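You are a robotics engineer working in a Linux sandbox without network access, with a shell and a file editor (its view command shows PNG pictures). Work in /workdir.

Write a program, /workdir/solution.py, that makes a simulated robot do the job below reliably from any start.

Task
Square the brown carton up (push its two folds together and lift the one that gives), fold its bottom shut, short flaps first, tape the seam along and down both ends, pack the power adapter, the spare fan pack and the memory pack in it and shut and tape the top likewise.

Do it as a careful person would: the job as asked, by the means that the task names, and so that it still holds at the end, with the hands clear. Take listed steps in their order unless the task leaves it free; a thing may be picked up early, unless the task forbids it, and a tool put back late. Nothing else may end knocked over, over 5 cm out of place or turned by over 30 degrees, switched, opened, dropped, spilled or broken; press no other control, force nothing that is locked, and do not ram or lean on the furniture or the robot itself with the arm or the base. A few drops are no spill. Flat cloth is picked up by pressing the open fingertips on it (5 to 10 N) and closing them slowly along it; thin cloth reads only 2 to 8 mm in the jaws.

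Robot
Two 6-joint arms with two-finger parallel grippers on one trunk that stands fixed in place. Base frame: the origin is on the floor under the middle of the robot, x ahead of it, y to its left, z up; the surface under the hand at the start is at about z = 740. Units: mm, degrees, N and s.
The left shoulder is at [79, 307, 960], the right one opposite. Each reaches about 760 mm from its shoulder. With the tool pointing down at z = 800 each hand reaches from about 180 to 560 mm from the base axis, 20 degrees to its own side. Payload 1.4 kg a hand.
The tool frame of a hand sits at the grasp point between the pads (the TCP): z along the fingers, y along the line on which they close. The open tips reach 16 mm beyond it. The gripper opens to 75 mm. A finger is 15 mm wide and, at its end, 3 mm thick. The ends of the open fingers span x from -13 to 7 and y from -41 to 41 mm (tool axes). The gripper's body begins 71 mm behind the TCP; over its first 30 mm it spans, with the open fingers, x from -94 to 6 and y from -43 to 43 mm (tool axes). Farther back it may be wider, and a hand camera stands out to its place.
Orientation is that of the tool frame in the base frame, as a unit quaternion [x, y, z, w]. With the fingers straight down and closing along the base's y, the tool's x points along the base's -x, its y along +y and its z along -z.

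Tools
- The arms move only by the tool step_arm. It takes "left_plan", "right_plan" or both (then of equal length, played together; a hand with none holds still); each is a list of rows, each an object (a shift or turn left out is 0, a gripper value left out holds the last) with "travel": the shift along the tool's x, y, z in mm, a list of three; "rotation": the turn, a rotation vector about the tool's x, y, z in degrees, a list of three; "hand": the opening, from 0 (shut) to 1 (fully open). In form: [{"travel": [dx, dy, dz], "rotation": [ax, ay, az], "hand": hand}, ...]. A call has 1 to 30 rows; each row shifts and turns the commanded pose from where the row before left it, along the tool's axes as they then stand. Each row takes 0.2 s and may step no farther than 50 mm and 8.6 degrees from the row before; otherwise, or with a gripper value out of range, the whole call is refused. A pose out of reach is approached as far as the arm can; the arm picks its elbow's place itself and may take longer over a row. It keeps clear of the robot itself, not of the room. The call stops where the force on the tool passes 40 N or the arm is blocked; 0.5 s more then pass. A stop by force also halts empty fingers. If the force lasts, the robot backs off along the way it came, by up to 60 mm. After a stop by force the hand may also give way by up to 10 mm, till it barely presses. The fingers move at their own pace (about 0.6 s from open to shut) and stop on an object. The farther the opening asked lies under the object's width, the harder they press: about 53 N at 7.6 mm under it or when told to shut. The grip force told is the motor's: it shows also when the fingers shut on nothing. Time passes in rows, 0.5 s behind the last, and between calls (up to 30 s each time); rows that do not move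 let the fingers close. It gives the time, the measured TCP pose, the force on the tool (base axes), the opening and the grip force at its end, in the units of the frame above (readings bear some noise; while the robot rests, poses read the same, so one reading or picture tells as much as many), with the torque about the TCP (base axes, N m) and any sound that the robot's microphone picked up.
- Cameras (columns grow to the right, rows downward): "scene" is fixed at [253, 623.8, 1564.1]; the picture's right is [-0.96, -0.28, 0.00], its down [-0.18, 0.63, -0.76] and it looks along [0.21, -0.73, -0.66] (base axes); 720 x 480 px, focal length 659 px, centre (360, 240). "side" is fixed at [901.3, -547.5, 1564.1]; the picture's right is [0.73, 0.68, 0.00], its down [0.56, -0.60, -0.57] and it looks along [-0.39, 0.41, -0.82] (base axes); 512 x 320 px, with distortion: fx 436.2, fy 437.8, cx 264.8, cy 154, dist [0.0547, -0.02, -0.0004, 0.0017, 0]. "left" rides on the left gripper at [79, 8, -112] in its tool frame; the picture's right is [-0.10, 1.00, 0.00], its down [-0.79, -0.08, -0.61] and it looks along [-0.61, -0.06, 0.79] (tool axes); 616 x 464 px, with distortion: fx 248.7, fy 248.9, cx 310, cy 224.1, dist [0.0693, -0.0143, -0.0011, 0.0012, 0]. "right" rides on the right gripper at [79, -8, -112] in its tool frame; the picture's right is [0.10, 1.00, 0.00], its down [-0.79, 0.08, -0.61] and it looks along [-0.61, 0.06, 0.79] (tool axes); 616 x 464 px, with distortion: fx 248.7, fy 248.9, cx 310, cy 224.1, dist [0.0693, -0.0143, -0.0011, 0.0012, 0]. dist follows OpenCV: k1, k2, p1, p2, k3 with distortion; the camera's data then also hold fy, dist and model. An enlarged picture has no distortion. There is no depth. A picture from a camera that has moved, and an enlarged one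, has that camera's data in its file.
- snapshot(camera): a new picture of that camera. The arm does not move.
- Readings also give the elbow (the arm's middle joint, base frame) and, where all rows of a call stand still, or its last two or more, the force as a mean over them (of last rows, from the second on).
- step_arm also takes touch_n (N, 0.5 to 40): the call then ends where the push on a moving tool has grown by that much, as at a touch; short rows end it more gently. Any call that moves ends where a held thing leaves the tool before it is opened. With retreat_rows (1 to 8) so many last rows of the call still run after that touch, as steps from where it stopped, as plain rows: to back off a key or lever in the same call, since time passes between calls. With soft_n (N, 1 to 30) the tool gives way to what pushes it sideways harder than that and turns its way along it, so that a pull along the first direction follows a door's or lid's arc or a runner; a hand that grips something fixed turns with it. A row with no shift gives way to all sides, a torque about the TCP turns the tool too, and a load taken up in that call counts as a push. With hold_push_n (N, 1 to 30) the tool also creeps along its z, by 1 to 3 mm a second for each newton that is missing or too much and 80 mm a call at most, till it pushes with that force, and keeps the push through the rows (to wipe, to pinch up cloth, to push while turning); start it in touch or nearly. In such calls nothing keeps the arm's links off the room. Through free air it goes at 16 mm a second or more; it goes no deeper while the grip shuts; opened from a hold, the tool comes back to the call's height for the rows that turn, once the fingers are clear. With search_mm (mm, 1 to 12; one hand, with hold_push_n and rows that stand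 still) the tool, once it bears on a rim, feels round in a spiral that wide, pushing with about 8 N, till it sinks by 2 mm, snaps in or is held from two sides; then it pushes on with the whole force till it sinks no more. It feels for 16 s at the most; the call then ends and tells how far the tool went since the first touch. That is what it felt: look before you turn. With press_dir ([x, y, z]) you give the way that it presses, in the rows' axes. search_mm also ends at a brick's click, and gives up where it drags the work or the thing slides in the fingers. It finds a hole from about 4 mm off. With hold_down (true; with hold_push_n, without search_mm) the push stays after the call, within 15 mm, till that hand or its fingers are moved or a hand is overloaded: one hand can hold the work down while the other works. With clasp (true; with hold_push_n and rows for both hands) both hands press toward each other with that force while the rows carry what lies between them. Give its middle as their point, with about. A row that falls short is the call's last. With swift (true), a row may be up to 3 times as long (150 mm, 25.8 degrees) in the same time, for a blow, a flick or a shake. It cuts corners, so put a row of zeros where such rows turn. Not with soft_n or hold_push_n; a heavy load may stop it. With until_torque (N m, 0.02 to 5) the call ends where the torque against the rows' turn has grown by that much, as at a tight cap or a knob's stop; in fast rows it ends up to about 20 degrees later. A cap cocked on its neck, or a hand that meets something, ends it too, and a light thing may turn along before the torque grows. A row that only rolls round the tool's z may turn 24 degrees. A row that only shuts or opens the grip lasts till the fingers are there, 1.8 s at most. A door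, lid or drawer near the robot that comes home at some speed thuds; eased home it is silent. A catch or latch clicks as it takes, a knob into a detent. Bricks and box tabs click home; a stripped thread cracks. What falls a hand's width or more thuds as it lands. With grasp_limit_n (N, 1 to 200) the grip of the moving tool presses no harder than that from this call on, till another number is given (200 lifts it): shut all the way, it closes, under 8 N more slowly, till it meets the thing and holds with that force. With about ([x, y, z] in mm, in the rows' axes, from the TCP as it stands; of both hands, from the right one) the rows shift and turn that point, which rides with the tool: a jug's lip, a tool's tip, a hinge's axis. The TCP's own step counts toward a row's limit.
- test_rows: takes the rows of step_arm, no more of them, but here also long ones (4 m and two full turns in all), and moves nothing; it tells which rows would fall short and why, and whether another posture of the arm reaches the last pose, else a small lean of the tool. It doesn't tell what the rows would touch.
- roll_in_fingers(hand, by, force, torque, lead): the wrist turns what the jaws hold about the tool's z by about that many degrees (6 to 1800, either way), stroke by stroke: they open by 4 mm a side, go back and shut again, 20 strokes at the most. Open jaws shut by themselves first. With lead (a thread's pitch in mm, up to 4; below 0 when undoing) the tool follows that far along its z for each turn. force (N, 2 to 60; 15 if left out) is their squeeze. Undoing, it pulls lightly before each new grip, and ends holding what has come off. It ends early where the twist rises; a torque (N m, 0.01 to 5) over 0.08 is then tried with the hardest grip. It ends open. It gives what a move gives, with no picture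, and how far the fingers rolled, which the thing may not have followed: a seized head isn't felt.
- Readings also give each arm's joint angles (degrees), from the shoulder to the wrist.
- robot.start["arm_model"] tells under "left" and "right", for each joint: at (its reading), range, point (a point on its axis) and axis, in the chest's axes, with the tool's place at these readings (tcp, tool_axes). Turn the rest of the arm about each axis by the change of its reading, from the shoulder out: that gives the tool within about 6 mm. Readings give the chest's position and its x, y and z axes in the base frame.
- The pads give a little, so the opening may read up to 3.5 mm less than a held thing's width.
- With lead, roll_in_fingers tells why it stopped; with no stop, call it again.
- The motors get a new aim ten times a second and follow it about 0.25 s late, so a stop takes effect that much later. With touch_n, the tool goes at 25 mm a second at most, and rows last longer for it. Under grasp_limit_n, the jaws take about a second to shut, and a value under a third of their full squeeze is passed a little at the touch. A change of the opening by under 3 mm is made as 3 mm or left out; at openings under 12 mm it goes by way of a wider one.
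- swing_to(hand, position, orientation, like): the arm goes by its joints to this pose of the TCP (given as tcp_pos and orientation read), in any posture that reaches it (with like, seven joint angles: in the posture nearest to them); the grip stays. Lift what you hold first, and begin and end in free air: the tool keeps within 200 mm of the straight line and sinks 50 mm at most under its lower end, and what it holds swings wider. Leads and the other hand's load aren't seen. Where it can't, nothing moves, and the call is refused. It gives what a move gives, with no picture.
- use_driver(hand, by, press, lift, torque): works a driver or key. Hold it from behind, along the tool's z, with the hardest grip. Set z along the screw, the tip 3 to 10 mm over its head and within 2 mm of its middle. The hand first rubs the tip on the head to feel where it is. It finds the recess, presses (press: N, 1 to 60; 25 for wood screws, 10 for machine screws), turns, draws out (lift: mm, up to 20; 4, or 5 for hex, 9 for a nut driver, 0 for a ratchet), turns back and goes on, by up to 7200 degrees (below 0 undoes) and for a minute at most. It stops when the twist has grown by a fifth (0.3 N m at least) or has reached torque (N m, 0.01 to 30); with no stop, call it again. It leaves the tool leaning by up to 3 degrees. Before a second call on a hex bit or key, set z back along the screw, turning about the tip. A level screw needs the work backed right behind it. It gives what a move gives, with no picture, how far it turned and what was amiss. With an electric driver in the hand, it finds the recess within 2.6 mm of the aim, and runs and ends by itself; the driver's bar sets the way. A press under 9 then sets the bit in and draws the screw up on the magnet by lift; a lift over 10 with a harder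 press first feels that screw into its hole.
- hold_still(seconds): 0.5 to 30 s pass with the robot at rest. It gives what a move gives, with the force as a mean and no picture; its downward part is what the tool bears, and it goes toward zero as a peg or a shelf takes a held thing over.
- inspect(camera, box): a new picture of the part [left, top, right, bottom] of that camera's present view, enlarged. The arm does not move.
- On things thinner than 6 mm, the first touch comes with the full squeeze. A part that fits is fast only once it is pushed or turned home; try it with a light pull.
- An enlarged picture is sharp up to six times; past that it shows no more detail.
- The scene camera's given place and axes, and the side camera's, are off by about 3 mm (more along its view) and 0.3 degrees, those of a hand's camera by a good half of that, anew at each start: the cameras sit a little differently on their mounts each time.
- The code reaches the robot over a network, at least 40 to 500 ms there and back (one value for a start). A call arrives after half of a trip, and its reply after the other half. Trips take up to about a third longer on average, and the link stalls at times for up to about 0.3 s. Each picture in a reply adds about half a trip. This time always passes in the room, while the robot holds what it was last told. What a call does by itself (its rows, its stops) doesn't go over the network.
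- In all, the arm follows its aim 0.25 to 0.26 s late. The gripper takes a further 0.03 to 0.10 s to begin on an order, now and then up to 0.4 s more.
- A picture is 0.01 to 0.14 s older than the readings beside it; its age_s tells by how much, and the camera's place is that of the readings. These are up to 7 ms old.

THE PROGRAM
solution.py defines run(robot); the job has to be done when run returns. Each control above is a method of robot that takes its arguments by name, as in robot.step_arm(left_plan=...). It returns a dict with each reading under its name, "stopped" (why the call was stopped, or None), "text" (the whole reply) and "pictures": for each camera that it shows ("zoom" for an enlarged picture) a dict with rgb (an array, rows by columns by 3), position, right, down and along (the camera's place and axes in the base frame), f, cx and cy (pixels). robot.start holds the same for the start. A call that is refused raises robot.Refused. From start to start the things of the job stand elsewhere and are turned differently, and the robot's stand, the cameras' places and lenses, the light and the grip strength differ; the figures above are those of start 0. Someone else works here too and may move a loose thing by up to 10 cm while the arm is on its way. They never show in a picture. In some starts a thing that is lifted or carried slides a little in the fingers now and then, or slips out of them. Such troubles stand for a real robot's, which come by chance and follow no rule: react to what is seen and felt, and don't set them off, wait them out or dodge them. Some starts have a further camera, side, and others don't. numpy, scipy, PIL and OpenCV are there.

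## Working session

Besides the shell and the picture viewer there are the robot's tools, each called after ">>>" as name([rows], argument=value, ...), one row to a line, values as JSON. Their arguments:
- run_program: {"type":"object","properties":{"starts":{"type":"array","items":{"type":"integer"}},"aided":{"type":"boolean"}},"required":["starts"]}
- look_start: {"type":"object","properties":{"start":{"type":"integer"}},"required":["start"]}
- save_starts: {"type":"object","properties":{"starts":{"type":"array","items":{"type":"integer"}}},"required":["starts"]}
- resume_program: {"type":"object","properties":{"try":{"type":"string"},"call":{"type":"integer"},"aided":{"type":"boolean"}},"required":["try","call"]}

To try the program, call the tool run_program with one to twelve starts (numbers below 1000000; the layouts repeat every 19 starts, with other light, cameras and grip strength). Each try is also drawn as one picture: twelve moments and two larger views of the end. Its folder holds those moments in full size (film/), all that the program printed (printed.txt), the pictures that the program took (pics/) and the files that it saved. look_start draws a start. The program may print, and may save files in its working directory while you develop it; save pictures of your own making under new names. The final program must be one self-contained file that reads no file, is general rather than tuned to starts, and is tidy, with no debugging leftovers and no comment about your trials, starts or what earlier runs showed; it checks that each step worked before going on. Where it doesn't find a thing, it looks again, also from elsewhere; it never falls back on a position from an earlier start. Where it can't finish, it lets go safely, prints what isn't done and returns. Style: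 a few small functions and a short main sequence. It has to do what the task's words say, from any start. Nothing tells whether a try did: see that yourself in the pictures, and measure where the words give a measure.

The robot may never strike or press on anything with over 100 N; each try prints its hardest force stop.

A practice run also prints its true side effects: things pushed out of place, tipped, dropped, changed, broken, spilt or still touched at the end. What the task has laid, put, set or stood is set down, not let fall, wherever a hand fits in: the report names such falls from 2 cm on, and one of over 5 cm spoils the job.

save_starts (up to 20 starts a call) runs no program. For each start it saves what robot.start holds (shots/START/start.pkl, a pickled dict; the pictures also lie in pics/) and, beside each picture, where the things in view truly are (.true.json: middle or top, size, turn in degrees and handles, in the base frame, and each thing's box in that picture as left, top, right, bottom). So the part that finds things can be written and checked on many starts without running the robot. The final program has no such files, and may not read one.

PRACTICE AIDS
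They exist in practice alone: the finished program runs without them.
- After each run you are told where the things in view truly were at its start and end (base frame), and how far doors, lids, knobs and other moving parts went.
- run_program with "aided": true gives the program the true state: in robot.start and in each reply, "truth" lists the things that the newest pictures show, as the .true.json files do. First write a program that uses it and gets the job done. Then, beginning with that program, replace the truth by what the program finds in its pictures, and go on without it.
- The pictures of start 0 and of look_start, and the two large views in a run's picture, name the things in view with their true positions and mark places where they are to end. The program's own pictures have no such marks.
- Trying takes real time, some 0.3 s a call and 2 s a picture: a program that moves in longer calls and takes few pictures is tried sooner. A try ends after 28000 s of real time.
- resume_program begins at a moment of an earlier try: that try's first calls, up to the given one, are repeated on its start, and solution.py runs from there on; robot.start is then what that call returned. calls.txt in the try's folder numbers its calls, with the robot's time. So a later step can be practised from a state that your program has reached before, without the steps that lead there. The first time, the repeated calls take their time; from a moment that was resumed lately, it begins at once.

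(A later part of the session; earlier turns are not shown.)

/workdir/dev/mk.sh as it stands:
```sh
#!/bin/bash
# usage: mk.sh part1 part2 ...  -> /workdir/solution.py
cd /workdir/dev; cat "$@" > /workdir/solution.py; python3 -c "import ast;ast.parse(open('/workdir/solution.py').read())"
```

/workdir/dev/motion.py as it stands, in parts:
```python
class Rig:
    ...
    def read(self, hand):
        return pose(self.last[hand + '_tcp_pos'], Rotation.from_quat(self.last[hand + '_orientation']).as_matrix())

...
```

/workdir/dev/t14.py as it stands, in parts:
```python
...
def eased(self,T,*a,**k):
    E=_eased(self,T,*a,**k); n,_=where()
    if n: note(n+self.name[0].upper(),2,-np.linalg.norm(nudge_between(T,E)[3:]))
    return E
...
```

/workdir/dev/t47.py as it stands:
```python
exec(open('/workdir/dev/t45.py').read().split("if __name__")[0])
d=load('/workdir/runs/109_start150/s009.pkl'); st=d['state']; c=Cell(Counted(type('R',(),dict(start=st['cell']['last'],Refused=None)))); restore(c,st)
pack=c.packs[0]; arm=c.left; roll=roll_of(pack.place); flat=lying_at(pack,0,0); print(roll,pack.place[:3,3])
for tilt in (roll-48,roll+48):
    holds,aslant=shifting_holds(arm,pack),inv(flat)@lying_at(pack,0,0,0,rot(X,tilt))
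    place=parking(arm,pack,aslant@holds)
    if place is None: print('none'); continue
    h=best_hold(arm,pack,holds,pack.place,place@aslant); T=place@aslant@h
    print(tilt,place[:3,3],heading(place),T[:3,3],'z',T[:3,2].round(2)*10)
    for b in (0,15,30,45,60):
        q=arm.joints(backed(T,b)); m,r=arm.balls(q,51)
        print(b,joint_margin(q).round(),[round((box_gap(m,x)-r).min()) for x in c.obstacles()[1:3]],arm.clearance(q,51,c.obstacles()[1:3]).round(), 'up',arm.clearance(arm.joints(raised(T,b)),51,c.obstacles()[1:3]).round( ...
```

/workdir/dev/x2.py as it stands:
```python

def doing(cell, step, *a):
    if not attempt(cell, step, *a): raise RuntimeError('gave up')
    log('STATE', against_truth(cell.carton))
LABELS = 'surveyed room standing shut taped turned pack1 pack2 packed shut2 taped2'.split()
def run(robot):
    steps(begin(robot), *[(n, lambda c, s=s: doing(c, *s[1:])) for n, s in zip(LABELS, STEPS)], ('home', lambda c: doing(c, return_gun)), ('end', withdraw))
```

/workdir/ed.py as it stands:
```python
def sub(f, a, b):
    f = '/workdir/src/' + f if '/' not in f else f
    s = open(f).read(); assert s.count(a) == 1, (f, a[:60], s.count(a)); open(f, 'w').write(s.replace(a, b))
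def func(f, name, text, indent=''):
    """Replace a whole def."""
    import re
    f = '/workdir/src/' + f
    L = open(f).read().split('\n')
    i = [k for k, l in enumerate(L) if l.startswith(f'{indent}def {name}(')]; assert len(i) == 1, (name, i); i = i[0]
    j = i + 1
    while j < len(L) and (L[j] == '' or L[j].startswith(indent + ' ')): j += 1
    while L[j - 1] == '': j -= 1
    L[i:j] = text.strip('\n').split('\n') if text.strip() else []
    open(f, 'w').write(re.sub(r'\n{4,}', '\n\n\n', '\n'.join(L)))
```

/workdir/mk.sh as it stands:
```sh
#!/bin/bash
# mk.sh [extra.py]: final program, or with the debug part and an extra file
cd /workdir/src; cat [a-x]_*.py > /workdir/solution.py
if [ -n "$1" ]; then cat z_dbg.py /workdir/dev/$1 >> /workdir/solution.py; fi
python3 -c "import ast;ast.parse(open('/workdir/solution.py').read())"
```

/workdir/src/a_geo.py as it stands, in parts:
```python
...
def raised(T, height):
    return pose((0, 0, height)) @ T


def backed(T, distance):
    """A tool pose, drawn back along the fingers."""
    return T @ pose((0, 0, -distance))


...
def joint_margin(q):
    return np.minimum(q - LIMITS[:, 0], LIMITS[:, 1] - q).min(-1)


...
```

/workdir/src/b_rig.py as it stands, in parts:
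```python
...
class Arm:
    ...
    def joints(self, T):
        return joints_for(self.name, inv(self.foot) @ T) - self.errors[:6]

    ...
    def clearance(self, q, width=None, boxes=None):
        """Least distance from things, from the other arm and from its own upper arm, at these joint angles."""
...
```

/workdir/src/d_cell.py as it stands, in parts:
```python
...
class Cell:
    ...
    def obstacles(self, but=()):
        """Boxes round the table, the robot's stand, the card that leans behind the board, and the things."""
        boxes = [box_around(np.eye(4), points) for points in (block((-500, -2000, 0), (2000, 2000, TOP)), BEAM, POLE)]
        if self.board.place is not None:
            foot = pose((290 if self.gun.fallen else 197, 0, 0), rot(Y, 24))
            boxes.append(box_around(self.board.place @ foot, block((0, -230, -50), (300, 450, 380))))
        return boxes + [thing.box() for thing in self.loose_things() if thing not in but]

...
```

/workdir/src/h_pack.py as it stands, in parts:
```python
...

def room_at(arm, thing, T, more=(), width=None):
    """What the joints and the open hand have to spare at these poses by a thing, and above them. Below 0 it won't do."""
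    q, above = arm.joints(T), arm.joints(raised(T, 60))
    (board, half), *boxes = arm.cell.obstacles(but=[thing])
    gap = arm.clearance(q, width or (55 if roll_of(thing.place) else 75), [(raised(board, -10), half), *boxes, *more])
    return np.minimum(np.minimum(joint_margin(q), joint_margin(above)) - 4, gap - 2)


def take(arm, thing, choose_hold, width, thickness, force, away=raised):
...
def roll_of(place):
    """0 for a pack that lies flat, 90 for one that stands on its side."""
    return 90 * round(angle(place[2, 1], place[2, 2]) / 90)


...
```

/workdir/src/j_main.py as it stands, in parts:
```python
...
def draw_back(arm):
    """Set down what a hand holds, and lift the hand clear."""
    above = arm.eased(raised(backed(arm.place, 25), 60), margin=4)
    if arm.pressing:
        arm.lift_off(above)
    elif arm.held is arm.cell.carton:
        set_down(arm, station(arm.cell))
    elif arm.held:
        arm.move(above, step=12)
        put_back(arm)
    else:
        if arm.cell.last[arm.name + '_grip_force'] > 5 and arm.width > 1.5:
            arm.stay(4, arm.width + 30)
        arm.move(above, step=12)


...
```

```bash
cd /workdir && python3 - <<'E'
exec(open('ed.py').read())
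func('h_pack.py','room_at','''def room_at(arm, thing, T, more=(), width=None):
    """What the joints and the open hand have to spare at these poses by a thing, and on the way off. Below 0 it won't do."""
    rolled = roll_of(thing.place) != 0
    q, above = arm.joints(np.array([T, backed(T, 45)] if rolled else [T])), arm.joints(raised(T, 60))
    (board, half), *boxes = arm.cell.obstacles(but=[thing])
    gap = arm.clearance(q, width or (55 if rolled else 75), [(raised(board, -10), half), *boxes, *more])
    return np.minimum(np.minimum(joint_margin(q), joint_margin(above)) - 4, gap - 2).min(0)
''')
sub('j_main.py',"    above = arm.eased(raised(backed(arm.place, 25), 60), margin=4)\n","""    aboves = [arm.eased(raised(backed(arm.place, back), 60), margin=4) for back in (25, 0)]
    above = max(aboves, key=lambda T: min(arm.clearance(arm.joints(T), boxes=arm.cell.obstacles()[1:3]), 10))
""")
E
export OMP_NUM_THREADS=1; python3 dev/t47.py; time timeout 400 python3 dev/t30.py p 0 60 > /tmp/p_after.txt; grep -c OK /tmp/p_after.txt; grep -v OK /tmp/p_after.txt | cut -c1-200
```

```text
90 [502.5  25.8 773.7]
42 [311.7  55.6 761. ] 178.21246346033257 [298.7  42.7 800.1] z [ 3.5  4.6 -8.2]
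0 26.0 [20, 163] 20.0 up 20.0
15 22.0 [25, 157] 25.0 up 30.0
30 19.0 [34, 151] 34.0 up 43.0
45 16.0 [46, 146] 46.0 up 57.0
60 12.0 [58, 141] 58.0 up 71.0
138 [311.7  55.6 761. ] 178.21246346033257 [298.   72.4 794.6] z [ 2.5 -6.9 -6.8]
0 28.0 [13, 208] 13.0 up 13.0
15 27.0 [15, 207] 15.0 up 19.0
30 26.0 [12, 207] 12.0 up 21.0
45 25.0 [17, 208] 14.0 up 23.0
60 24.0 [26, 210] 13.0 up 25.0
60
real	3m38.008s
user	7m6.067s
sys	0m0.537s
```

```bash
cd /workdir && export OMP_NUM_THREADS=1; time timeout 560 python3 dev/t25.py > /tmp/g_after.txt; grep -c OK /tmp/g_after.txt; grep -v OK /tmp/g_after.txt | cut -c1-200
```

```text
37
7 a4 handle 602,-64 y-99 S-34,-12 S-10,-8 S-7,-13 S-7,-13 S-11,-10 S-11,-10 S-14,-5 T S-14,-5 the tape gun lies out of reach ['right_gun', 'shove', 'shove'] 20s
9 a1 handle 712,-94 y130 S6,-35 S6,-35 T the tape gun lies out of reach ['right_gun', 'shove', 'shove'] 6s
28 a2 handle 807,-111 y-168 S-15,6 T the tape gun lies out of reach ['right_gun', 'shove', 'shove'] 5s
real	1m25.465s
user	2m38.550s
sys	0m3.860s
```

```bash
cd /workdir && export OMP_NUM_THREADS=1; python3 dev/t14.py 2>&1 | cut -c1-12 | tr '\n' ' '; ./mk.sh x2.py
```

```text
0 OK 3352 -- 1 OK 3219 -  2 OK 3189 -- 3 OK 3249 -- 4 OK 3292 -- 5 OK 3287 -- 6 OK 3426 -- 7 OK 3148 -  8 OK 3377 -- 9 OK 3354 -- 10 OK 3321 - 11 OK 3314 - 12 OK 3239 - 13 OK 3231 - 14 OK 3308 - 15 OK 3154 - 16 OK 3298 - 17 OK 3202 - 18 OK 3241 - 
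```

>>> run_program(starts=[155,156,157,158,159,160,161,162,163,164,165,166], aided=true)

```text
start 155: the program ran to its end; ended at 1094 s after 505 calls; force stops 0; side effects: none; picture: runs/111_start155/film.png
truly, at the start (base frame, mm): brown carton middle [475.0, -74.0, 750.0], turned -90.0 degrees; power adapter middle [617.0, 122.0, 763.0], turned -73.0 degrees; brown carton inside top [436.0, -74.0, 826.0], turned -90.0 degrees; spare fan pack middle [390.0, 85.0, 761.0], turned 96.0 degrees; memory pack middle [596.0, 264.0, 758.0], turned 158.0 degrees; brown carton front bottom flap middle [392.0, -75.0, 750.0], turned to 0.0 degrees (shut 90.0, open 0.0); brown carton left bottom flap middle [395.0, -40.0, 756.0], turned to 0.0 degrees (shut 90.0, open 0.0); brown carton back bottom flap middle [393.0, -225.0, 759.0], turned to 0.0 degrees (shut 90.0, open 0.0); brown carton right bottom flap middle [397.0, -260.0, 752.0], turned to -0.0 degrees (shut 90.0, open 0.0); brown carton left wall middle [475.0, -39.0, 756.0], turned to 2.0 degrees (shut 90.0, open 0.0); brown carton back wall middle [477.0, -224.0, 759.0], turned to 178.0 degrees (shut 90.0, open 0.0); grey work board middle [506.0, -149.0, 744.0], turned -90.0 degrees; brown carton right wall middle [477.0, -259.0, 752.0], turned to 2.0 degrees (shut 90.0, open 0.0); brown carton left top flap middle [555.0, -38.0, 756.0], turned to 0.0 degrees (shut 90.0, open 0.0); brown carton front top flap middle [559.0, -73.0, 750.0], turned to 0.0 degrees (shut 90.0, open 0.0); brown carton back top flap middle [560.0, -223.0, 759.0], turned to 0.0 degrees (shut 90.0, open 0.0)
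truly, at the end (base frame, mm): brown carton middle [496.0, -60.0, 795.0], turned -47.0 degrees; power adapter middle [433.0, -174.0, 770.0], turned -136.0 degrees; brown carton inside top [439.0, -112.0, 756.0], turned -47.0 degrees; spare fan pack middle [504.0, -135.0, 768.0], turned 43.0 degrees; memory pack middle [491.0, -138.0, 791.0], turned 43.0 degrees; brown carton back wall middle [385.0, -167.0, 795.0], turned to 91.2 degrees (shut 90.0, open 0.0); red tape gun middle [501.0, -459.0, 777.0], turned 6.0 degrees; brown carton back top flap middle [413.0, -141.0, 841.0], turned to 90.3 degrees (shut 90.0, open 0.0); brown carton right top flap middle [490.0, -168.0, 837.0], turned to 90.0 degrees (shut 90.0, open 0.0); brown carton right wall middle [516.0, -196.0, 795.0], turned to 88.8 degrees (shut 90.0, open 0.0); brown carton back bottom flap middle [413.0, -141.0, 750.0], turned to 90.0 degrees (shut 90.0, open 0.0); brown carton right bottom flap middle [490.0, -168.0, 753.0], turned to 89.7 degrees (shut 90.0, open 0.0); brown carton left top flap middle [391.0, -59.0, 837.0], turned to 90.7 degrees (shut 90.0, open 0.0); brown carton front top flap middle [468.0, -86.0, 841.0], turned to 90.3 degrees (shut 90.0, open 0.0); grey work board middle [507.0, -149.0, 744.0], turned -90.0 degrees; brown carton left wall middle [364.0, -31.0, 795.0], turned to 88.8 degrees (shut 90.0, open 0.0)
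truly, parts that move: brown carton front bottom flap turns from 90 (shut) to 0 (open) degrees: 0 at the start, -4.8 to 90.8 on the way, 90 at the end; brown carton left bottom flap turns from 90 (shut) to 0 (open) degrees: 0 at the start, 0 to 172 on the way, 96.1 at the end; brown carton back bottom flap turns from 90 (shut) to 0 (open) degrees: 0 at the start, -16.3 to 90.3 on the way, 90 at the end; brown carton right bottom flap turns from 90 (shut) to 0 (open) degrees: -0 at the start, -0 to 101.9 on the way, 89.7 at the end; brown carton left wall turns from 90 (shut) to 0 (open) degrees: 2 at the start, 2 to 135 on the way, 88.8 at the end; brown carton back wall turns from 90 (shut) to 0 (open) degrees: 178 at the start, 45 to 178 on the way, 91.2 at the end; brown carton right wall turns from 90 (shut) to 0 (open) degrees: 2 at the start, 2 to 135 on the way, 88.8 at the end; brown carton left top flap turns from 90 (shut) to 0 (open) degrees: 0 at the start, -0.6 to 169.7 on the way, 90.7 at the end

start 156: the program ran to its end; ended at 1209 s after 528 calls; force stops 0; side effects: none; picture: runs/111_start156/film.png
truly, at the start (base frame, mm): brown carton middle [430.0, -105.0, 750.0], turned -90.0 degrees; power adapter middle [544.0, 69.0, 763.0], turned -1.0 degrees; brown carton inside top [390.0, -105.0, 826.0], turned -90.0 degrees; spare fan pack middle [401.0, 140.0, 761.0], turned 161.0 degrees; memory pack middle [487.0, 242.0, 758.0], turned -82.0 degrees; brown carton front bottom flap middle [346.0, -105.0, 750.0], turned to 0.0 degrees (shut 90.0, open 0.0); brown carton left bottom flap middle [350.0, -70.0, 756.0], turned to 0.0 degrees (shut 90.0, open 0.0); brown carton back bottom flap middle [346.0, -255.0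, 759.0], turned to 0.0 degrees (shut 90.0, open 0.0); brown carton left wall middle [430.0, -70.0, 756.0], turned to 2.0 degrees (shut 90.0, open 0.0); brown carton back wall middle [430.0, -255.0, 759.0], turned to 178.0 degrees (shut 90.0, open 0.0); brown carton right bottom flap middle [350.0, -290.0, 752.0], turned to -0.0 degrees (shut 90.0, open 0.0); grey work board middle [460.0, -180.0, 744.0], turned -90.0 degrees; brown carton right wall middle [430.0, -290.0, 752.0], turned to 2.0 degrees (shut 90.0, open 0.0); brown carton left top flap middle [510.0, -70.0, 756.0], turned to 0.0 degrees (shut 90.0, open 0.0); brown carton front top flap middle [514.0, -105.0, 750.0], turned to 0.0 degrees (shut 90.0, open 0.0); brown carton back top flap middle [514.0, -255.0, 759.0], turned to 0.0 degrees (shut 90.0, open 0.0)
truly, at the end (base frame, mm): brown carton middle [480.0, -67.0, 795.0], turned -48.0 degrees; power adapter middle [425.0, -184.0, 770.0], turned 43.0 degrees; brown carton inside top [423.0, -118.0, 756.0], turned -48.0 degrees; spare fan pack middle [494.0, -146.0, 768.0], turned -137.0 degrees; memory pack middle [477.0, -146.0, 791.0], turned -138.0 degrees; red tape gun middle [455.0, -491.0, 777.0], turned 5.0 degrees; brown carton back wall middle [370.0, -174.0, 795.0], turned to 92.5 degrees (shut 90.0, open 0.0); brown carton back top flap middle [399.0, -148.0, 841.0], turned to 90.2 degrees (shut 90.0, open 0.0); brown carton right top flap middle [473.0, -176.0, 837.0], turned to 90.0 degrees (shut 90.0, open 0.0); brown carton right wall middle [500.0, -204.0, 795.0], turned to 87.5 degrees (shut 90.0, open 0.0); brown carton back bottom flap middle [399.0, -148.0, 750.0], turned to 90.0 degrees (shut 90.0, open 0.0); grey work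 board middle [461.0, -181.0, 744.0], turned -90.0 degrees; brown carton front top flap middle [452.0, -92.0, 841.0], turned to 90.3 degrees (shut 90.0, open 0.0); brown carton left top flap middle [377.0, -64.0, 833.0], turned to 96.3 degrees (shut 90.0, open 0.0); brown carton left wall middle [350.0, -37.0, 795.0], turned to 87.5 degrees (shut 90.0, open 0.0); brown carton left bottom flap middle [377.0, -64.0, 755.0], turned to 91.7 degrees (shut 90.0, open 0.0)
truly, parts that move: brown carton front bottom flap turns from 90 (shut) to 0 (open) degrees: 0 at the start, -4.5 to 90.4 on the way, 90 at the end; brown carton left bottom flap turns from 90 (shut) to 0 (open) degrees: 0 at the start, 0 to 172 on the way, 91.7 at the end; brown carton back bottom flap turns from 90 (shut) to 0 (open) degrees: 0 at the start, -15.4 to 90.3 on the way, 90 at the end; brown carton left wall turns from 90 (shut) to 0 (open) degrees: 2 at the start, 2 to 135 on the way, 87.5 at the end; brown carton back wall turns from 90 (shut) to 0 (open) degrees: 178 at the start, 45 to 178 on the way, 92.5 at the end; brown carton right bottom flap turns from 90 (shut) to 0 (open) degrees: -0 at the start, -0 to 98.7 on the way, 89.7 at the end; brown carton right wall turns from 90 (shut) to 0 (open) degrees: 2 at the start, 2 to 135 on the way, 87.5 at the end; brown carton left top flap turns from 90 (shut) to 0 (open) degrees: 0 at the start, 0 to 172 on the way, 96.3 at the end

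start 157: the program ran to its end; ended at 1475 s after 630 calls; force stops 0; side effects: none; picture: runs/111_start157/film.png
truly, at the start (base frame, mm): brown carton middle [468.0, -107.0, 750.0], turned -90.0 degrees; power adapter middle [589.0, 81.0, 763.0], turned -87.0 degrees; brown carton inside top [429.0, -107.0, 826.0], turned -90.0 degrees; spare fan pack middle [471.0, 53.0, 761.0], turned -75.0 degrees; memory pack middle [544.0, 207.0, 758.0], turned 148.0 degrees; brown carton back bottom flap middle [385.0, -257.0, 759.0], turned to 0.0 degrees (shut 90.0, open 0.0); brown carton right bottom flap middle [389.0, -292.0, 752.0], turned to -0.0 degrees (shut 90.0, open 0.0); brown carton front bottom flap middle [384.0, -107.0, 750.0], turned to 0.0 degrees (shut 90.0, open 0.0); brown carton back wall middle [469.0, -257.0, 759.0], turned to 178.0 degrees (shut 90.0, open 0.0); brown carton left bottom flap middle [388.0, -72.0, 756.0], turned to 0.0 degrees (shut 90.0, open 0.0); brown carton right wall middle [469.0, -292.0, 752.0], turned to 2.0 degrees (shut 90.0, open 0.0); grey work board middle [499.0, -182.0, 744.0], turned -90.0 degrees; brown carton left wall middle [468.0, -72.0, 756.0], turned to 2.0 degrees (shut 90.0, open 0.0); brown carton back top flap middle [553.0, -256.0, 759.0], turned to 0.0 degrees (shut 90.0, open 0.0); brown carton right top flap middle [549.0, -292.0, 752.0], turned to -0.0 degrees (shut 90.0, open 0.0); brown carton front top flap middle [552.0, -107.0, 750.0], turned to 0.0 degrees (shut 90.0, open 0.0)
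truly, at the end (base frame, mm): brown carton middle [487.0, -63.0, 795.0], turned -48.0 degrees; power adapter middle [427.0, -177.0, 770.0], turned -136.0 degrees; brown carton inside top [430.0, -114.0, 756.0], turned -48.0 degrees; spare fan pack middle [493.0, -136.0, 768.0], turned -139.0 degrees; memory pack middle [485.0, -142.0, 791.0], turned 43.0 degrees; brown carton back wall middle [377.0, -170.0, 795.0], turned to 92.5 degrees (shut 90.0, open 0.0); brown carton back top flap middle [405.0, -145.0, 841.0], turned to 90.2 degrees (shut 90.0, open 0.0); red tape gun middle [498.0, -494.0, 777.0], turned 6.0 degrees; brown carton right top flap middle [480.0, -173.0, 837.0], turned to 89.9 degrees (shut 90.0, open 0.0); brown carton right wall middle [506.0, -200.0, 795.0], turned to 87.5 degrees (shut 90.0, open 0.0); brown carton back bottom flap middle [405.0, -145.0, 750.0], turned to 90.0 degrees (shut 90.0, open 0.0); brown carton right bottom flap middle [480.0, -173.0, 753.0], turned to 89.7 degrees (shut 90.0, open 0.0); brown carton front top flap middle [458.0, -89.0, 841.0], turned to 90.3 degrees (shut 90.0, open 0.0); brown carton left top flap middle [384.0, -61.0, 833.0], turned to 95.8 degrees (shut 90.0, open 0.0); grey work board middle [499.0, -182.0, 744.0], turned -90.0 degrees; brown carton left wall middle [357.0, -33.0, 795.0], turned to 87.5 degrees (shut 90.0, open 0.0)
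truly, parts that move: brown carton back bottom flap turns from 90 (shut) to 0 (open) degrees: 0 at the start, -12.9 to 90.3 on the way, 90 at the end; brown carton right bottom flap turns from 90 (shut) to 0 (open) degrees: -0 at the start, -0 to 98.7 on the way, 89.7 at the end; brown carton front bottom flap turns from 90 (shut) to 0 (open) degrees: 0 at the start, 0 to 90.4 on the way, 90 at the end; brown carton back wall turns from 90 (shut) to 0 (open) degrees: 178 at the start, 45 to 178 on the way, 92.5 at the end; brown carton left bottom flap turns from 90 (shut) to 0 (open) degrees: 0 at the start, 0 to 172 on the way, 91.9 at the end; brown carton right wall turns from 90 (shut) to 0 (open) degrees: 2 at the start, 2 to 135 on the way, 87.5 at the end; brown carton left wall turns from 90 (shut) to 0 (open) degrees: 2 at the start, 2 to 135 on the way, 87.5 at the end; brown carton back top flap turns from 90 (shut) to 0 (open) degrees: 0 at the start, 0 to 90.5 on the way, 90.2 at the end
Trouble: the tape gun slipped out of the right hand.
Trouble: the power adapter slipped out of the left hand.
Trouble: the tape gun slipped out of the right hand.

start 158: the program ran to its end; ended at 1164 s after 529 calls; force stops 0; side effects: none; picture: runs/111_start158/film.png
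truly, at the start (base frame, mm): brown carton middle [380.0, -255.0, 750.0], turned -90.0 degrees; power adapter middle [502.0, -68.0, 763.0], turned -87.0 degrees; brown carton inside top [340.0, -255.0, 826.0], turned -90.0 degrees; spare fan pack middle [301.0, -81.0, 761.0], turned 83.0 degrees; memory pack middle [468.0, 81.0, 758.0], turned -47.0 degrees; brown carton left bottom flap middle [300.0, -220.0, 756.0], turned to 0.0 degrees (shut 90.0, open 0.0); brown carton front bottom flap middle [296.0, -255.0, 750.0], turned to 0.0 degrees (shut 90.0, open 0.0); brown carton left wall middle [380.0, -220.0, 756.0], turned to 2.0 degrees (shut 90.0, open 0.0); brown carton back bottom flap middle [296.0, -405.0, 759.0], turned to 0.0 degrees (shut 90.0, open 0.0); brown carton back wall middle [380.0, -405.0, 759.0], turned to 178.0 degrees (shut 90.0, open 0.0); grey work board middle [410.0, -330.0, 744.0], turned -90.0 degrees; brown carton right bottom flap middle [300.0, -440.0, 752.0], turned to -0.0 degrees (shut 90.0, open 0.0); brown carton left top flap middle [460.0, -220.0, 756.0], turned to 0.0 degrees (shut 90.0, open 0.0); brown carton front top flap middle [464.0, -255.0, 750.0], turned to 0.0 degrees (shut 90.0, open 0.0); brown carton right wall middle [380.0, -440.0, 752.0], turned to 2.0 degrees (shut 90.0, open 0.0); brown carton back top flap middle [464.0, -405.0, 759.0], turned to 0.0 degrees (shut 90.0, open 0.0)
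truly, at the end (base frame, mm): brown carton middle [481.0, -105.0, 795.0], turned -47.0 degrees; power adapter middle [419.0, -222.0, 770.0], turned -134.0 degrees; brown carton inside top [424.0, -157.0, 756.0], turned -47.0 degrees; spare fan pack middle [489.0, -180.0, 768.0], turned 43.0 degrees; memory pack middle [479.0, -184.0, 791.0], turned -138.0 degrees; grey work board middle [411.0, -331.0, 744.0], turned -90.0 degrees; brown carton back wall middle [368.0, -210.0, 795.0], turned to 90.5 degrees (shut 90.0, open 0.0); brown carton back top flap middle [397.0, -184.0, 841.0], turned to 90.2 degrees (shut 90.0, open 0.0); brown carton right top flap middle [474.0, -212.0, 837.0], turned to 90.0 degrees (shut 90.0, open 0.0); brown carton right wall middle [500.0, -240.0, 795.0], turned to 89.5 degrees (shut 90.0, open 0.0); brown carton back bottom flap middle [397.0, -184.0, 750.0], turned to 90.0 degrees (shut 90.0, open 0.0); brown carton left top flap middle [375.0, -103.0, 834.0], turned to 94.2 degrees (shut 90.0, open 0.0); red tape gun middle [406.0, -646.0, 777.0], turned 6.0 degrees; brown carton front top flap middle [453.0, -131.0, 841.0], turned to 90.3 degrees (shut 90.0, open 0.0); brown carton left wall middle [348.0, -75.0, 795.0], turned to 89.5 degrees (shut 90.0, open 0.0); brown carton left bottom flap middle [375.0, -103.0, 753.0], turned to 89.8 degrees (shut 90.0, open 0.0)
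truly, parts that move: brown carton left bottom flap turns from 90 (shut) to 0 (open) degrees: 0 at the start, 0 to 172 on the way, 89.8 at the end; brown carton front bottom flap turns from 90 (shut) to 0 (open) degrees: 0 at the start, -4.5 to 90.5 on the way, 90 at the end; brown carton left wall turns from 90 (shut) to 0 (open) degrees: 2 at the start, 2 to 135 on the way, 89.5 at the end; brown carton back bottom flap turns from 90 (shut) to 0 (open) degrees: 0 at the start, -12.7 to 90.3 on the way, 90 at the end; brown carton back wall turns from 90 (shut) to 0 (open) degrees: 178 at the start, 45 to 178 on the way, 90.5 at the end; brown carton right bottom flap turns from 90 (shut) to 0 (open) degrees: -0 at the start, -0 to 97.8 on the way, 89.7 at the end; brown carton left top flap turns from 90 (shut) to 0 (open) degrees: 0 at the start, 0 to 172 on the way, 94.2 at the end; brown carton front top flap turns from 90 (shut) to 0 (open) degrees: 0 at the start, -10.4 to 90.3 on the way, 90.3 at the end

start 159: the program ran to its end; ended at 1133 s after 505 calls; force stops 0; side effects: none; picture: runs/111_start159/film.png
truly, at the start (base frame, mm): brown carton middle [391.0, -60.0, 750.0], turned -105.0 degrees; power adapter middle [505.0, 168.0, 763.0], turned -148.0 degrees; brown carton inside top [352.0, -50.0, 826.0], turned -105.0 degrees; spare fan pack middle [297.0, 154.0, 761.0], turned 53.0 degrees; memory pack middle [388.0, 224.0, 758.0], turned -179.0 degrees; brown carton left bottom flap middle [322.0, -6.0, 756.0], turned to 0.0 degrees (shut 90.0, open 0.0); brown carton back bottom flap middle [271.0, -184.0, 759.0], turned to 0.0 degrees (shut 90.0, open 0.0); brown carton front bottom flap middle [310.0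, -39.0, 750.0], turned to 0.0 degrees (shut 90.0, open 0.0); brown carton left wall middle [400.0, -26.0, 756.0], turned to 2.0 degrees (shut 90.0, open 0.0); brown carton right bottom flap middle [266.0, -219.0, 752.0], turned to -0.0 degrees (shut 90.0, open 0.0); brown carton back wall middle [352.0, -205.0, 759.0], turned to 178.0 degrees (shut 90.0, open 0.0); grey work board middle [402.0, -120.0, 744.0], turned -90.0 degrees; brown carton right wall middle [343.0, -239.0, 752.0], turned to 2.0 degrees (shut 90.0, open 0.0); brown carton left top flap middle [477.0, -46.0, 756.0], turned to 0.0 degrees (shut 90.0, open 0.0); brown carton back top flap middle [433.0, -226.0, 759.0], turned to 0.0 degrees (shut 90.0, open 0.0); brown carton front top flap middle [472.0, -81.0, 750.0], turned to 0.0 degrees (shut 90.0, open 0.0)
truly, at the end (base frame, mm): brown carton middle [483.0, -65.0, 795.0], turned -47.0 degrees; power adapter middle [423.0, -181.0, 770.0], turned -136.0 degrees; brown carton inside top [427.0, -117.0, 756.0], turned -47.0 degrees; spare fan pack middle [492.0, -139.0, 768.0], turned 42.0 degrees; memory pack middle [480.0, -142.0, 791.0], turned -138.0 degrees; red tape gun middle [399.0, -432.0, 777.0], turned 6.0 degrees; brown carton back wall middle [370.0, -169.0, 795.0], turned to 90.4 degrees (shut 90.0, open 0.0); brown carton back top flap middle [399.0, -143.0, 841.0], turned to 90.2 degrees (shut 90.0, open 0.0); brown carton right top flap middle [476.0, -171.0, 837.0], turned to 90.0 degrees (shut 90.0, open 0.0); brown carton right wall middle [502.0, -199.0, 795.0], turned to 89.6 degrees (shut 90.0, open 0.0); brown carton back bottom flap middle [399.0, -143.0, 750.0], turned to 90.0 degrees (shut 90.0, open 0.0); brown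 carton left top flap middle [377.0, -63.0, 837.0], turned to 90.0 degrees (shut 90.0, open 0.0); brown carton front top flap middle [455.0, -91.0, 841.0], turned to 90.3 degrees (shut 90.0, open 0.0); grey work board middle [402.0, -121.0, 744.0], turned -90.0 degrees; brown carton left wall middle [351.0, -35.0, 795.0], turned to 89.6 degrees (shut 90.0, open 0.0); brown carton left bottom flap middle [377.0, -63.0, 753.0], turned to 89.7 degrees (shut 90.0, open 0.0)
truly, parts that move: brown carton left bottom flap turns from 90 (shut) to 0 (open) degrees: 0 at the start, 0 to 171.4 on the way, 89.7 at the end; brown carton back bottom flap turns from 90 (shut) to 0 (open) degrees: 0 at the start, -16.5 to 90.3 on the way, 90 at the end; brown carton front bottom flap turns from 90 (shut) to 0 (open) degrees: 0 at the start, -6.5 to 90.3 on the way, 90 at the end; brown carton left wall turns from 90 (shut) to 0 (open) degrees: 2 at the start, 2 to 135 on the way, 89.6 at the end; brown carton right bottom flap turns from 90 (shut) to 0 (open) degrees: -0 at the start, -0 to 98.3 on the way, 89.7 at the end; brown carton back wall turns from 90 (shut) to 0 (open) degrees: 178 at the start, 45 to 178 on the way, 90.4 at the end; brown carton right wall turns from 90 (shut) to 0 (open) degrees: 2 at the start, 2 to 135 on the way, 89.6 at the end; brown carton left top flap turns from 90 (shut) to 0 (open) degrees: 0 at the start, 0 to 172 on the way, 90 at the end

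start 160: the program ran to its end; ended at 522 s after 225 calls; force stops 0; side effects: none; picture: runs/111_start160/film.png
truly, at the start (base frame, mm): brown carton middle [380.0, -255.0, 750.0], turned -90.0 degrees; power adapter middle [502.0, -68.0, 763.0], turned -87.0 degrees; brown carton inside top [340.0, -255.0, 826.0], turned -90.0 degrees; spare fan pack middle [357.0, -94.0, 761.0], turned 87.0 degrees; memory pack middle [350.0, 10.0, 758.0], turned 171.0 degrees; brown carton back bottom flap middle [296.0, -405.0, 759.0], turned to 0.0 degrees (shut 90.0, open 0.0); brown carton front bottom flap middle [296.0, -255.0, 750.0], turned to 0.0 degrees (shut 90.0, open 0.0); brown carton left bottom flap middle [300.0, -220.0, 756.0], turned to 0.0 degrees (shut 90.0, open 0.0); brown carton back wall middle [380.0, -405.0, 759.0], turned to 178.0 degrees (shut 90.0, open 0.0); brown carton left wall middle [380.0, -220.0, 756.0], turned to 2.0 degrees (shut 90.0, open 0.0); grey work board middle [410.0, -330.0, 744.0], turned -90.0 degrees; brown carton back top flap middle [464.0, -405.0, 759.0], turned to 0.0 degrees (shut 90.0, open 0.0); brown carton front top flap middle [464.0, -255.0, 750.0], turned to 0.0 degrees (shut 90.0, open 0.0); brown carton left top flap middle [460.0, -220.0, 756.0], turned to 0.0 degrees (shut 90.0, open 0.0); red tape gun middle [406.0, -638.0, 777.0], turned 6.0 degrees
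truly, at the end (base frame, mm): brown carton middle [380.0, -255.0, 750.0], turned -90.0 degrees; power adapter middle [316.0, -11.0, 763.0], turned 6.0 degrees; brown carton inside top [341.0, -255.0, 826.0], turned -90.0 degrees; spare fan pack middle [488.0, 53.0, 761.0], turned 72.0 degrees; memory pack middle [358.0, 19.0, 758.0], turned -174.0 degrees; brown carton back bottom flap middle [296.0, -405.0, 759.0], turned to 0.0 degrees (shut 90.0, open 0.0); brown carton back wall middle [380.0, -405.0, 759.0], turned to 178.0 degrees (shut 90.0, open 0.0); brown carton front bottom flap middle [296.0, -255.0, 750.0], turned to 0.0 degrees (shut 90.0, open 0.0); grey work board middle [410.0, -330.0, 744.0], turned -90.0 degrees; brown carton back top flap middle [464.0, -405.0, 759.0], turned to 0.0 degrees (shut 90.0, open 0.0); brown carton left bottom flap middle [300.0, -220.0, 756.0], turned to 0.0 degrees (shut 90.0, open 0.0); brown carton left wall middle [380.0, -220.0, 756.0], turned to 2.0 degrees (shut 90.0, open 0.0); brown carton front top flap middle [464.0, -255.0, 750.0], turned to 0.0 degrees (shut 90.0, open 0.0); brown carton left top flap middle [460.0, -220.0, 756.0], turned to 0.0 degrees (shut 90.0, open 0.0); red tape gun middle [406.0, -638.0, 777.0], turned 6.0 degrees
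truly, parts that move: brown carton back bottom flap turns from 90 (shut) to 0 (open) degrees: 0 at the start, 0 to 0 on the way, 0 at the end; brown carton front bottom flap turns from 90 (shut) to 0 (open) degrees: 0 at the start, 0 to 0 on the way, 0 at the end; brown carton left bottom flap turns from 90 (shut) to 0 (open) degrees: 0 at the start, 0 to 0 on the way, 0 at the end; brown carton back wall turns from 90 (shut) to 0 (open) degrees: 178 at the start, 178 to 178 on the way, 178 at the end; brown carton left wall turns from 90 (shut) to 0 (open) degrees: 2 at the start, 2 to 2 on the way, 2 at the end; brown carton back top flap turns from 90 (shut) to 0 (open) degrees: 0 at the start, 0 to 0 on the way, 0 at the end; brown carton front top flap turns from 90 (shut) to 0 (open) degrees: 0 at the start, 0 to 0 on the way, 0 at the end; brown carton left top flap turns from 90 (shut) to 0 (open) degrees: 0 at the start, 0 to 0 on the way, 0 at the end
Trouble: the memory pack lies where it cannot be gripped.
Trouble: the power adapter is not gripped.
Trouble: the power adapter is not gripped.
Trouble: the power adapter is not gripped.
Trouble: the power adapter is not gripped.
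Trouble: the power adapter is not gripped.
Trouble: the power adapter lies where it cannot be gripped.

start 161: the program ran to its end; ended at 1135 s after 529 calls; force stops 0; side effects: none; picture: runs/111_start161/film.png
truly, at the start (base frame, mm): brown carton middle [526.0, -183.0, 750.0], turned -90.0 degrees; power adapter middle [690.0, -16.0, 763.0], turned -9.0 degrees; brown carton inside top [486.0, -183.0, 826.0], turned -90.0 degrees; spare fan pack middle [429.0, -16.0, 761.0], turned -115.0 degrees; memory pack middle [677.0, 125.0, 758.0], turned -95.0 degrees; brown carton front bottom flap middle [442.0, -183.0, 750.0], turned to 0.0 degrees (shut 90.0, open 0.0); brown carton left bottom flap middle [446.0, -148.0, 756.0], turned to 0.0 degrees (shut 90.0, open 0.0); brown carton back bottom flap middle [443.0, -333.0, 759.0], turned to 0.0 degrees (shut 90.0, open 0.0); brown carton left wall middle [526.0, -148.0, 756.0], turned to 2.0 degrees (shut 90.0, open 0.0); brown carton back wall middle [526.0, -333.0, 759.0], turned to 178.0 degrees (shut 90.0, open 0.0); grey work board middle [556.0, -258.0, 744.0], turned -90.0 degrees; brown carton left top flap middle [606.0, -148.0, 756.0], turned to 0.0 degrees (shut 90.0, open 0.0); brown carton front top flap middle [610.0, -183.0, 750.0], turned to 0.0 degrees (shut 90.0, open 0.0); brown carton back top flap middle [610.0, -333.0, 759.0], turned to 0.0 degrees (shut 90.0, open 0.0)
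truly, at the end (base frame, mm): brown carton middle [541.0, -30.0, 795.0], turned -48.0 degrees; power adapter middle [482.0, -146.0, 770.0], turned 43.0 degrees; spare fan pack middle [548.0, -105.0, 768.0], turned -137.0 degrees; memory pack middle [538.0, -108.0, 791.0], turned -139.0 degrees; brown carton back wall middle [431.0, -137.0, 795.0], turned to 92.2 degrees (shut 90.0, open 0.0); brown carton back top flap middle [459.0, -111.0, 841.0], turned to 90.2 degrees (shut 90.0, open 0.0); brown carton right top flap middle [535.0, -139.0, 837.0], turned to 90.0 degrees (shut 90.0, open 0.0); grey work board middle [557.0, -259.0, 744.0], turned -90.0 degrees; red tape gun middle [553.0, -569.0, 777.0], turned 5.0 degrees; brown carton right wall middle [561.0, -166.0, 795.0], turned to 87.8 degrees (shut 90.0, open 0.0); brown carton back bottom flap middle [459.0, -111.0, 750.0], turned to 90.0 degrees (shut 90.0, open 0.0); brown carton left top flap middle [438.0, -28.0, 837.0], turned to 90.0 degrees (shut 90.0, open 0.0); brown carton front top flap middle [513.0, -55.0, 841.0], turned to 90.3 degrees (shut 90.0, open 0.0)
truly, parts that move: brown carton front bottom flap turns from 90 (shut) to 0 (open) degrees: 0 at the start, -1.5 to 90.3 on the way, 90 at the end; brown carton left bottom flap turns from 90 (shut) to 0 (open) degrees: 0 at the start, 0 to 172 on the way, 89.7 at the end; brown carton back bottom flap turns from 90 (shut) to 0 (open) degrees: 0 at the start, -12 to 90.3 on the way, 90 at the end; brown carton left wall turns from 90 (shut) to 0 (open) degrees: 2 at the start, 2 to 135 on the way, 87.8 at the end; brown carton back wall turns from 90 (shut) to 0 (open) degrees: 178 at the start, 45 to 178 on the way, 92.2 at the end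; brown carton left top flap turns from 90 (shut) to 0 (open) degrees: 0 at the start, 0 to 172 on the way, 90 at the end; brown carton front top flap turns from 90 (shut) to 0 (open) degrees: 0 at the start, -8.9 to 90.3 on the way, 90.3 at the end; brown carton back top flap turns from 90 (shut) to 0 (open) degrees: 0 at the start, -0.1 to 90.3 on the way, 90.2 at the end

start 162: the program ran to its end; ended at 1214 s after 525 calls; force stops 0; side effects: none; picture: runs/111_start162/film.png
truly, at the start (base frame, mm): brown carton middle [430.0, -205.0, 750.0], turned -90.0 degrees; power adapter middle [500.0, -30.0, 763.0], turned -175.0 degrees; brown carton inside top [390.0, -205.0, 826.0], turned -90.0 degrees; spare fan pack middle [318.0, -42.0, 761.0], turned -43.0 degrees; memory pack middle [596.0, 96.0, 758.0], turned -84.0 degrees; brown carton front bottom flap middle [346.0, -205.0, 750.0], turned to 0.0 degrees (shut 90.0, open 0.0); brown carton back bottom flap middle [346.0, -355.0, 759.0], turned to 0.0 degrees (shut 90.0, open 0.0); brown carton left bottom flap middle [350.0, -170.0, 756.0], turned to 0.0 degrees (shut 90.0, open 0.0); brown carton right bottom flap middle [350.0, -390.0, 752.0], turned to -0.0 degrees (shut 90.0, open 0.0); brown carton left wall middle [430.0, -170.0, 756.0], turned to 2.0 degrees (shut 90.0, open 0.0); brown carton back wall middle [430.0, -355.0, 759.0], turned to 178.0 degrees (shut 90.0, open 0.0); grey work board middle [460.0, -280.0, 744.0], turned -90.0 degrees; brown carton right wall middle [430.0, -390.0, 752.0], turned to 2.0 degrees (shut 90.0, open 0.0); brown carton front top flap middle [514.0, -205.0, 750.0], turned to 0.0 degrees (shut 90.0, open 0.0); brown carton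 left top flap middle [510.0, -170.0, 756.0], turned to 0.0 degrees (shut 90.0, open 0.0); brown carton back top flap middle [514.0, -355.0, 759.0], turned to 0.0 degrees (shut 90.0, open 0.0)
truly, at the end (base frame, mm): brown carton middle [482.0, -70.0, 795.0], turned -47.0 degrees; power adapter middle [427.0, -190.0, 770.0], turned -138.0 degrees; brown carton inside top [426.0, -122.0, 756.0], turned -47.0 degrees; spare fan pack middle [491.0, -146.0, 768.0], turned 42.0 degrees; memory pack middle [479.0, -152.0, 791.0], turned -138.0 degrees; brown carton back wall middle [369.0, -174.0, 795.0], turned to 90.0 degrees (shut 90.0, open 0.0); brown carton back top flap middle [397.0, -148.0, 841.0], turned to 90.2 degrees (shut 90.0, open 0.0); grey work board middle [461.0, -281.0, 744.0], turned -90.0 degrees; brown carton right top flap middle [475.0, -176.0, 837.0], turned to 89.9 degrees (shut 90.0, open 0.0); red tape gun middle [458.0, -591.0, 777.0], turned 5.0 degrees; brown carton right wall middle [501.0, -204.0, 795.0], turned to 90.0 degrees (shut 90.0, open 0.0); brown carton back bottom flap middle [397.0, -148.0, 750.0], turned to 90.0 degrees (shut 90.0, open 0.0); brown carton front top flap middle [454.0, -96.0, 841.0], turned to 90.3 degrees (shut 90.0, open 0.0); brown carton left top flap middle [375.0, -68.0, 833.0], turned to 95.8 degrees (shut 90.0, open 0.0); brown carton left wall middle [350.0, -40.0, 795.0], turned to 90.0 degrees (shut 90.0, open 0.0); brown carton left bottom flap middle [375.0, -68.0, 755.0], turned to 92.3 degrees (shut 90.0, open 0.0)
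truly, parts that move: brown carton front bottom flap turns from 90 (shut) to 0 (open) degrees: 0 at the start, -5 to 90.7 on the way, 90 at the end; brown carton back bottom flap turns from 90 (shut) to 0 (open) degrees: 0 at the start, -12.5 to 90.3 on the way, 90 at the end; brown carton left bottom flap turns from 90 (shut) to 0 (open) degrees: 0 at the start, 0 to 172 on the way, 92.3 at the end; brown carton right bottom flap turns from 90 (shut) to 0 (open) degrees: -0 at the start, -0 to 99.4 on the way, 89.7 at the end; brown carton left wall turns from 90 (shut) to 0 (open) degrees: 2 at the start, 2 to 135 on the way, 90 at the end; brown carton back wall turns from 90 (shut) to 0 (open) degrees: 178 at the start, 45 to 178 on the way, 90 at the end; brown carton right wall turns from 90 (shut) to 0 (open) degrees: 2 at the start, 2 to 135 on the way, 90 at the end; brown carton front top flap turns from 90 (shut) to 0 (open) degrees: 0 at the start, -9.3 to 90.3 on the way, 90.3 at the end

start 163: the program ran to its end; ended at 1329 s after 505 calls; force stops 0; side effects: none; picture: runs/111_start163/film.png
truly, at the start (base frame, mm): brown carton middle [426.0, -93.0, 750.0], turned -99.0 degrees; power adapter middle [552.0, 82.0, 763.0], turned -87.0 degrees; brown carton inside top [387.0, -86.0, 826.0], turned -99.0 degrees; spare fan pack middle [316.0, 104.0, 761.0], turned 111.0 degrees; memory pack middle [534.0, 178.0, 758.0], turned -30.0 degrees; brown carton back bottom flap middle [319.0, -227.0, 759.0], turned to 0.0 degrees (shut 90.0, open 0.0); brown carton front bottom flap middle [343.0, -79.0, 750.0], turned to 0.0 degrees (shut 90.0, open 0.0); brown carton right bottom flap middle [318.0, -263.0, 752.0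], turned to -0.0 degrees (shut 90.0, open 0.0); brown carton left bottom flap middle [353.0, -45.0, 756.0], turned to 0.0 degrees (shut 90.0, open 0.0); brown carton back wall middle [402.0, -241.0, 759.0], turned to 178.0 degrees (shut 90.0, open 0.0); brown carton right wall middle [396.0, -276.0, 752.0], turned to 2.0 degrees (shut 90.0, open 0.0); brown carton left wall middle [432.0, -58.0, 756.0], turned to 2.0 degrees (shut 90.0, open 0.0); grey work board middle [460.0, -180.0, 744.0], turned -90.0 degrees; brown carton back top flap middle [485.0, -254.0, 759.0], turned to 0.0 degrees (shut 90.0, open 0.0); brown carton front top flap middle [509.0, -106.0, 750.0], turned to 0.0 degrees (shut 90.0, open 0.0); brown carton right top flap middle [475.0, -288.0, 752.0], turned to -0.0 degrees (shut 90.0, open 0.0)
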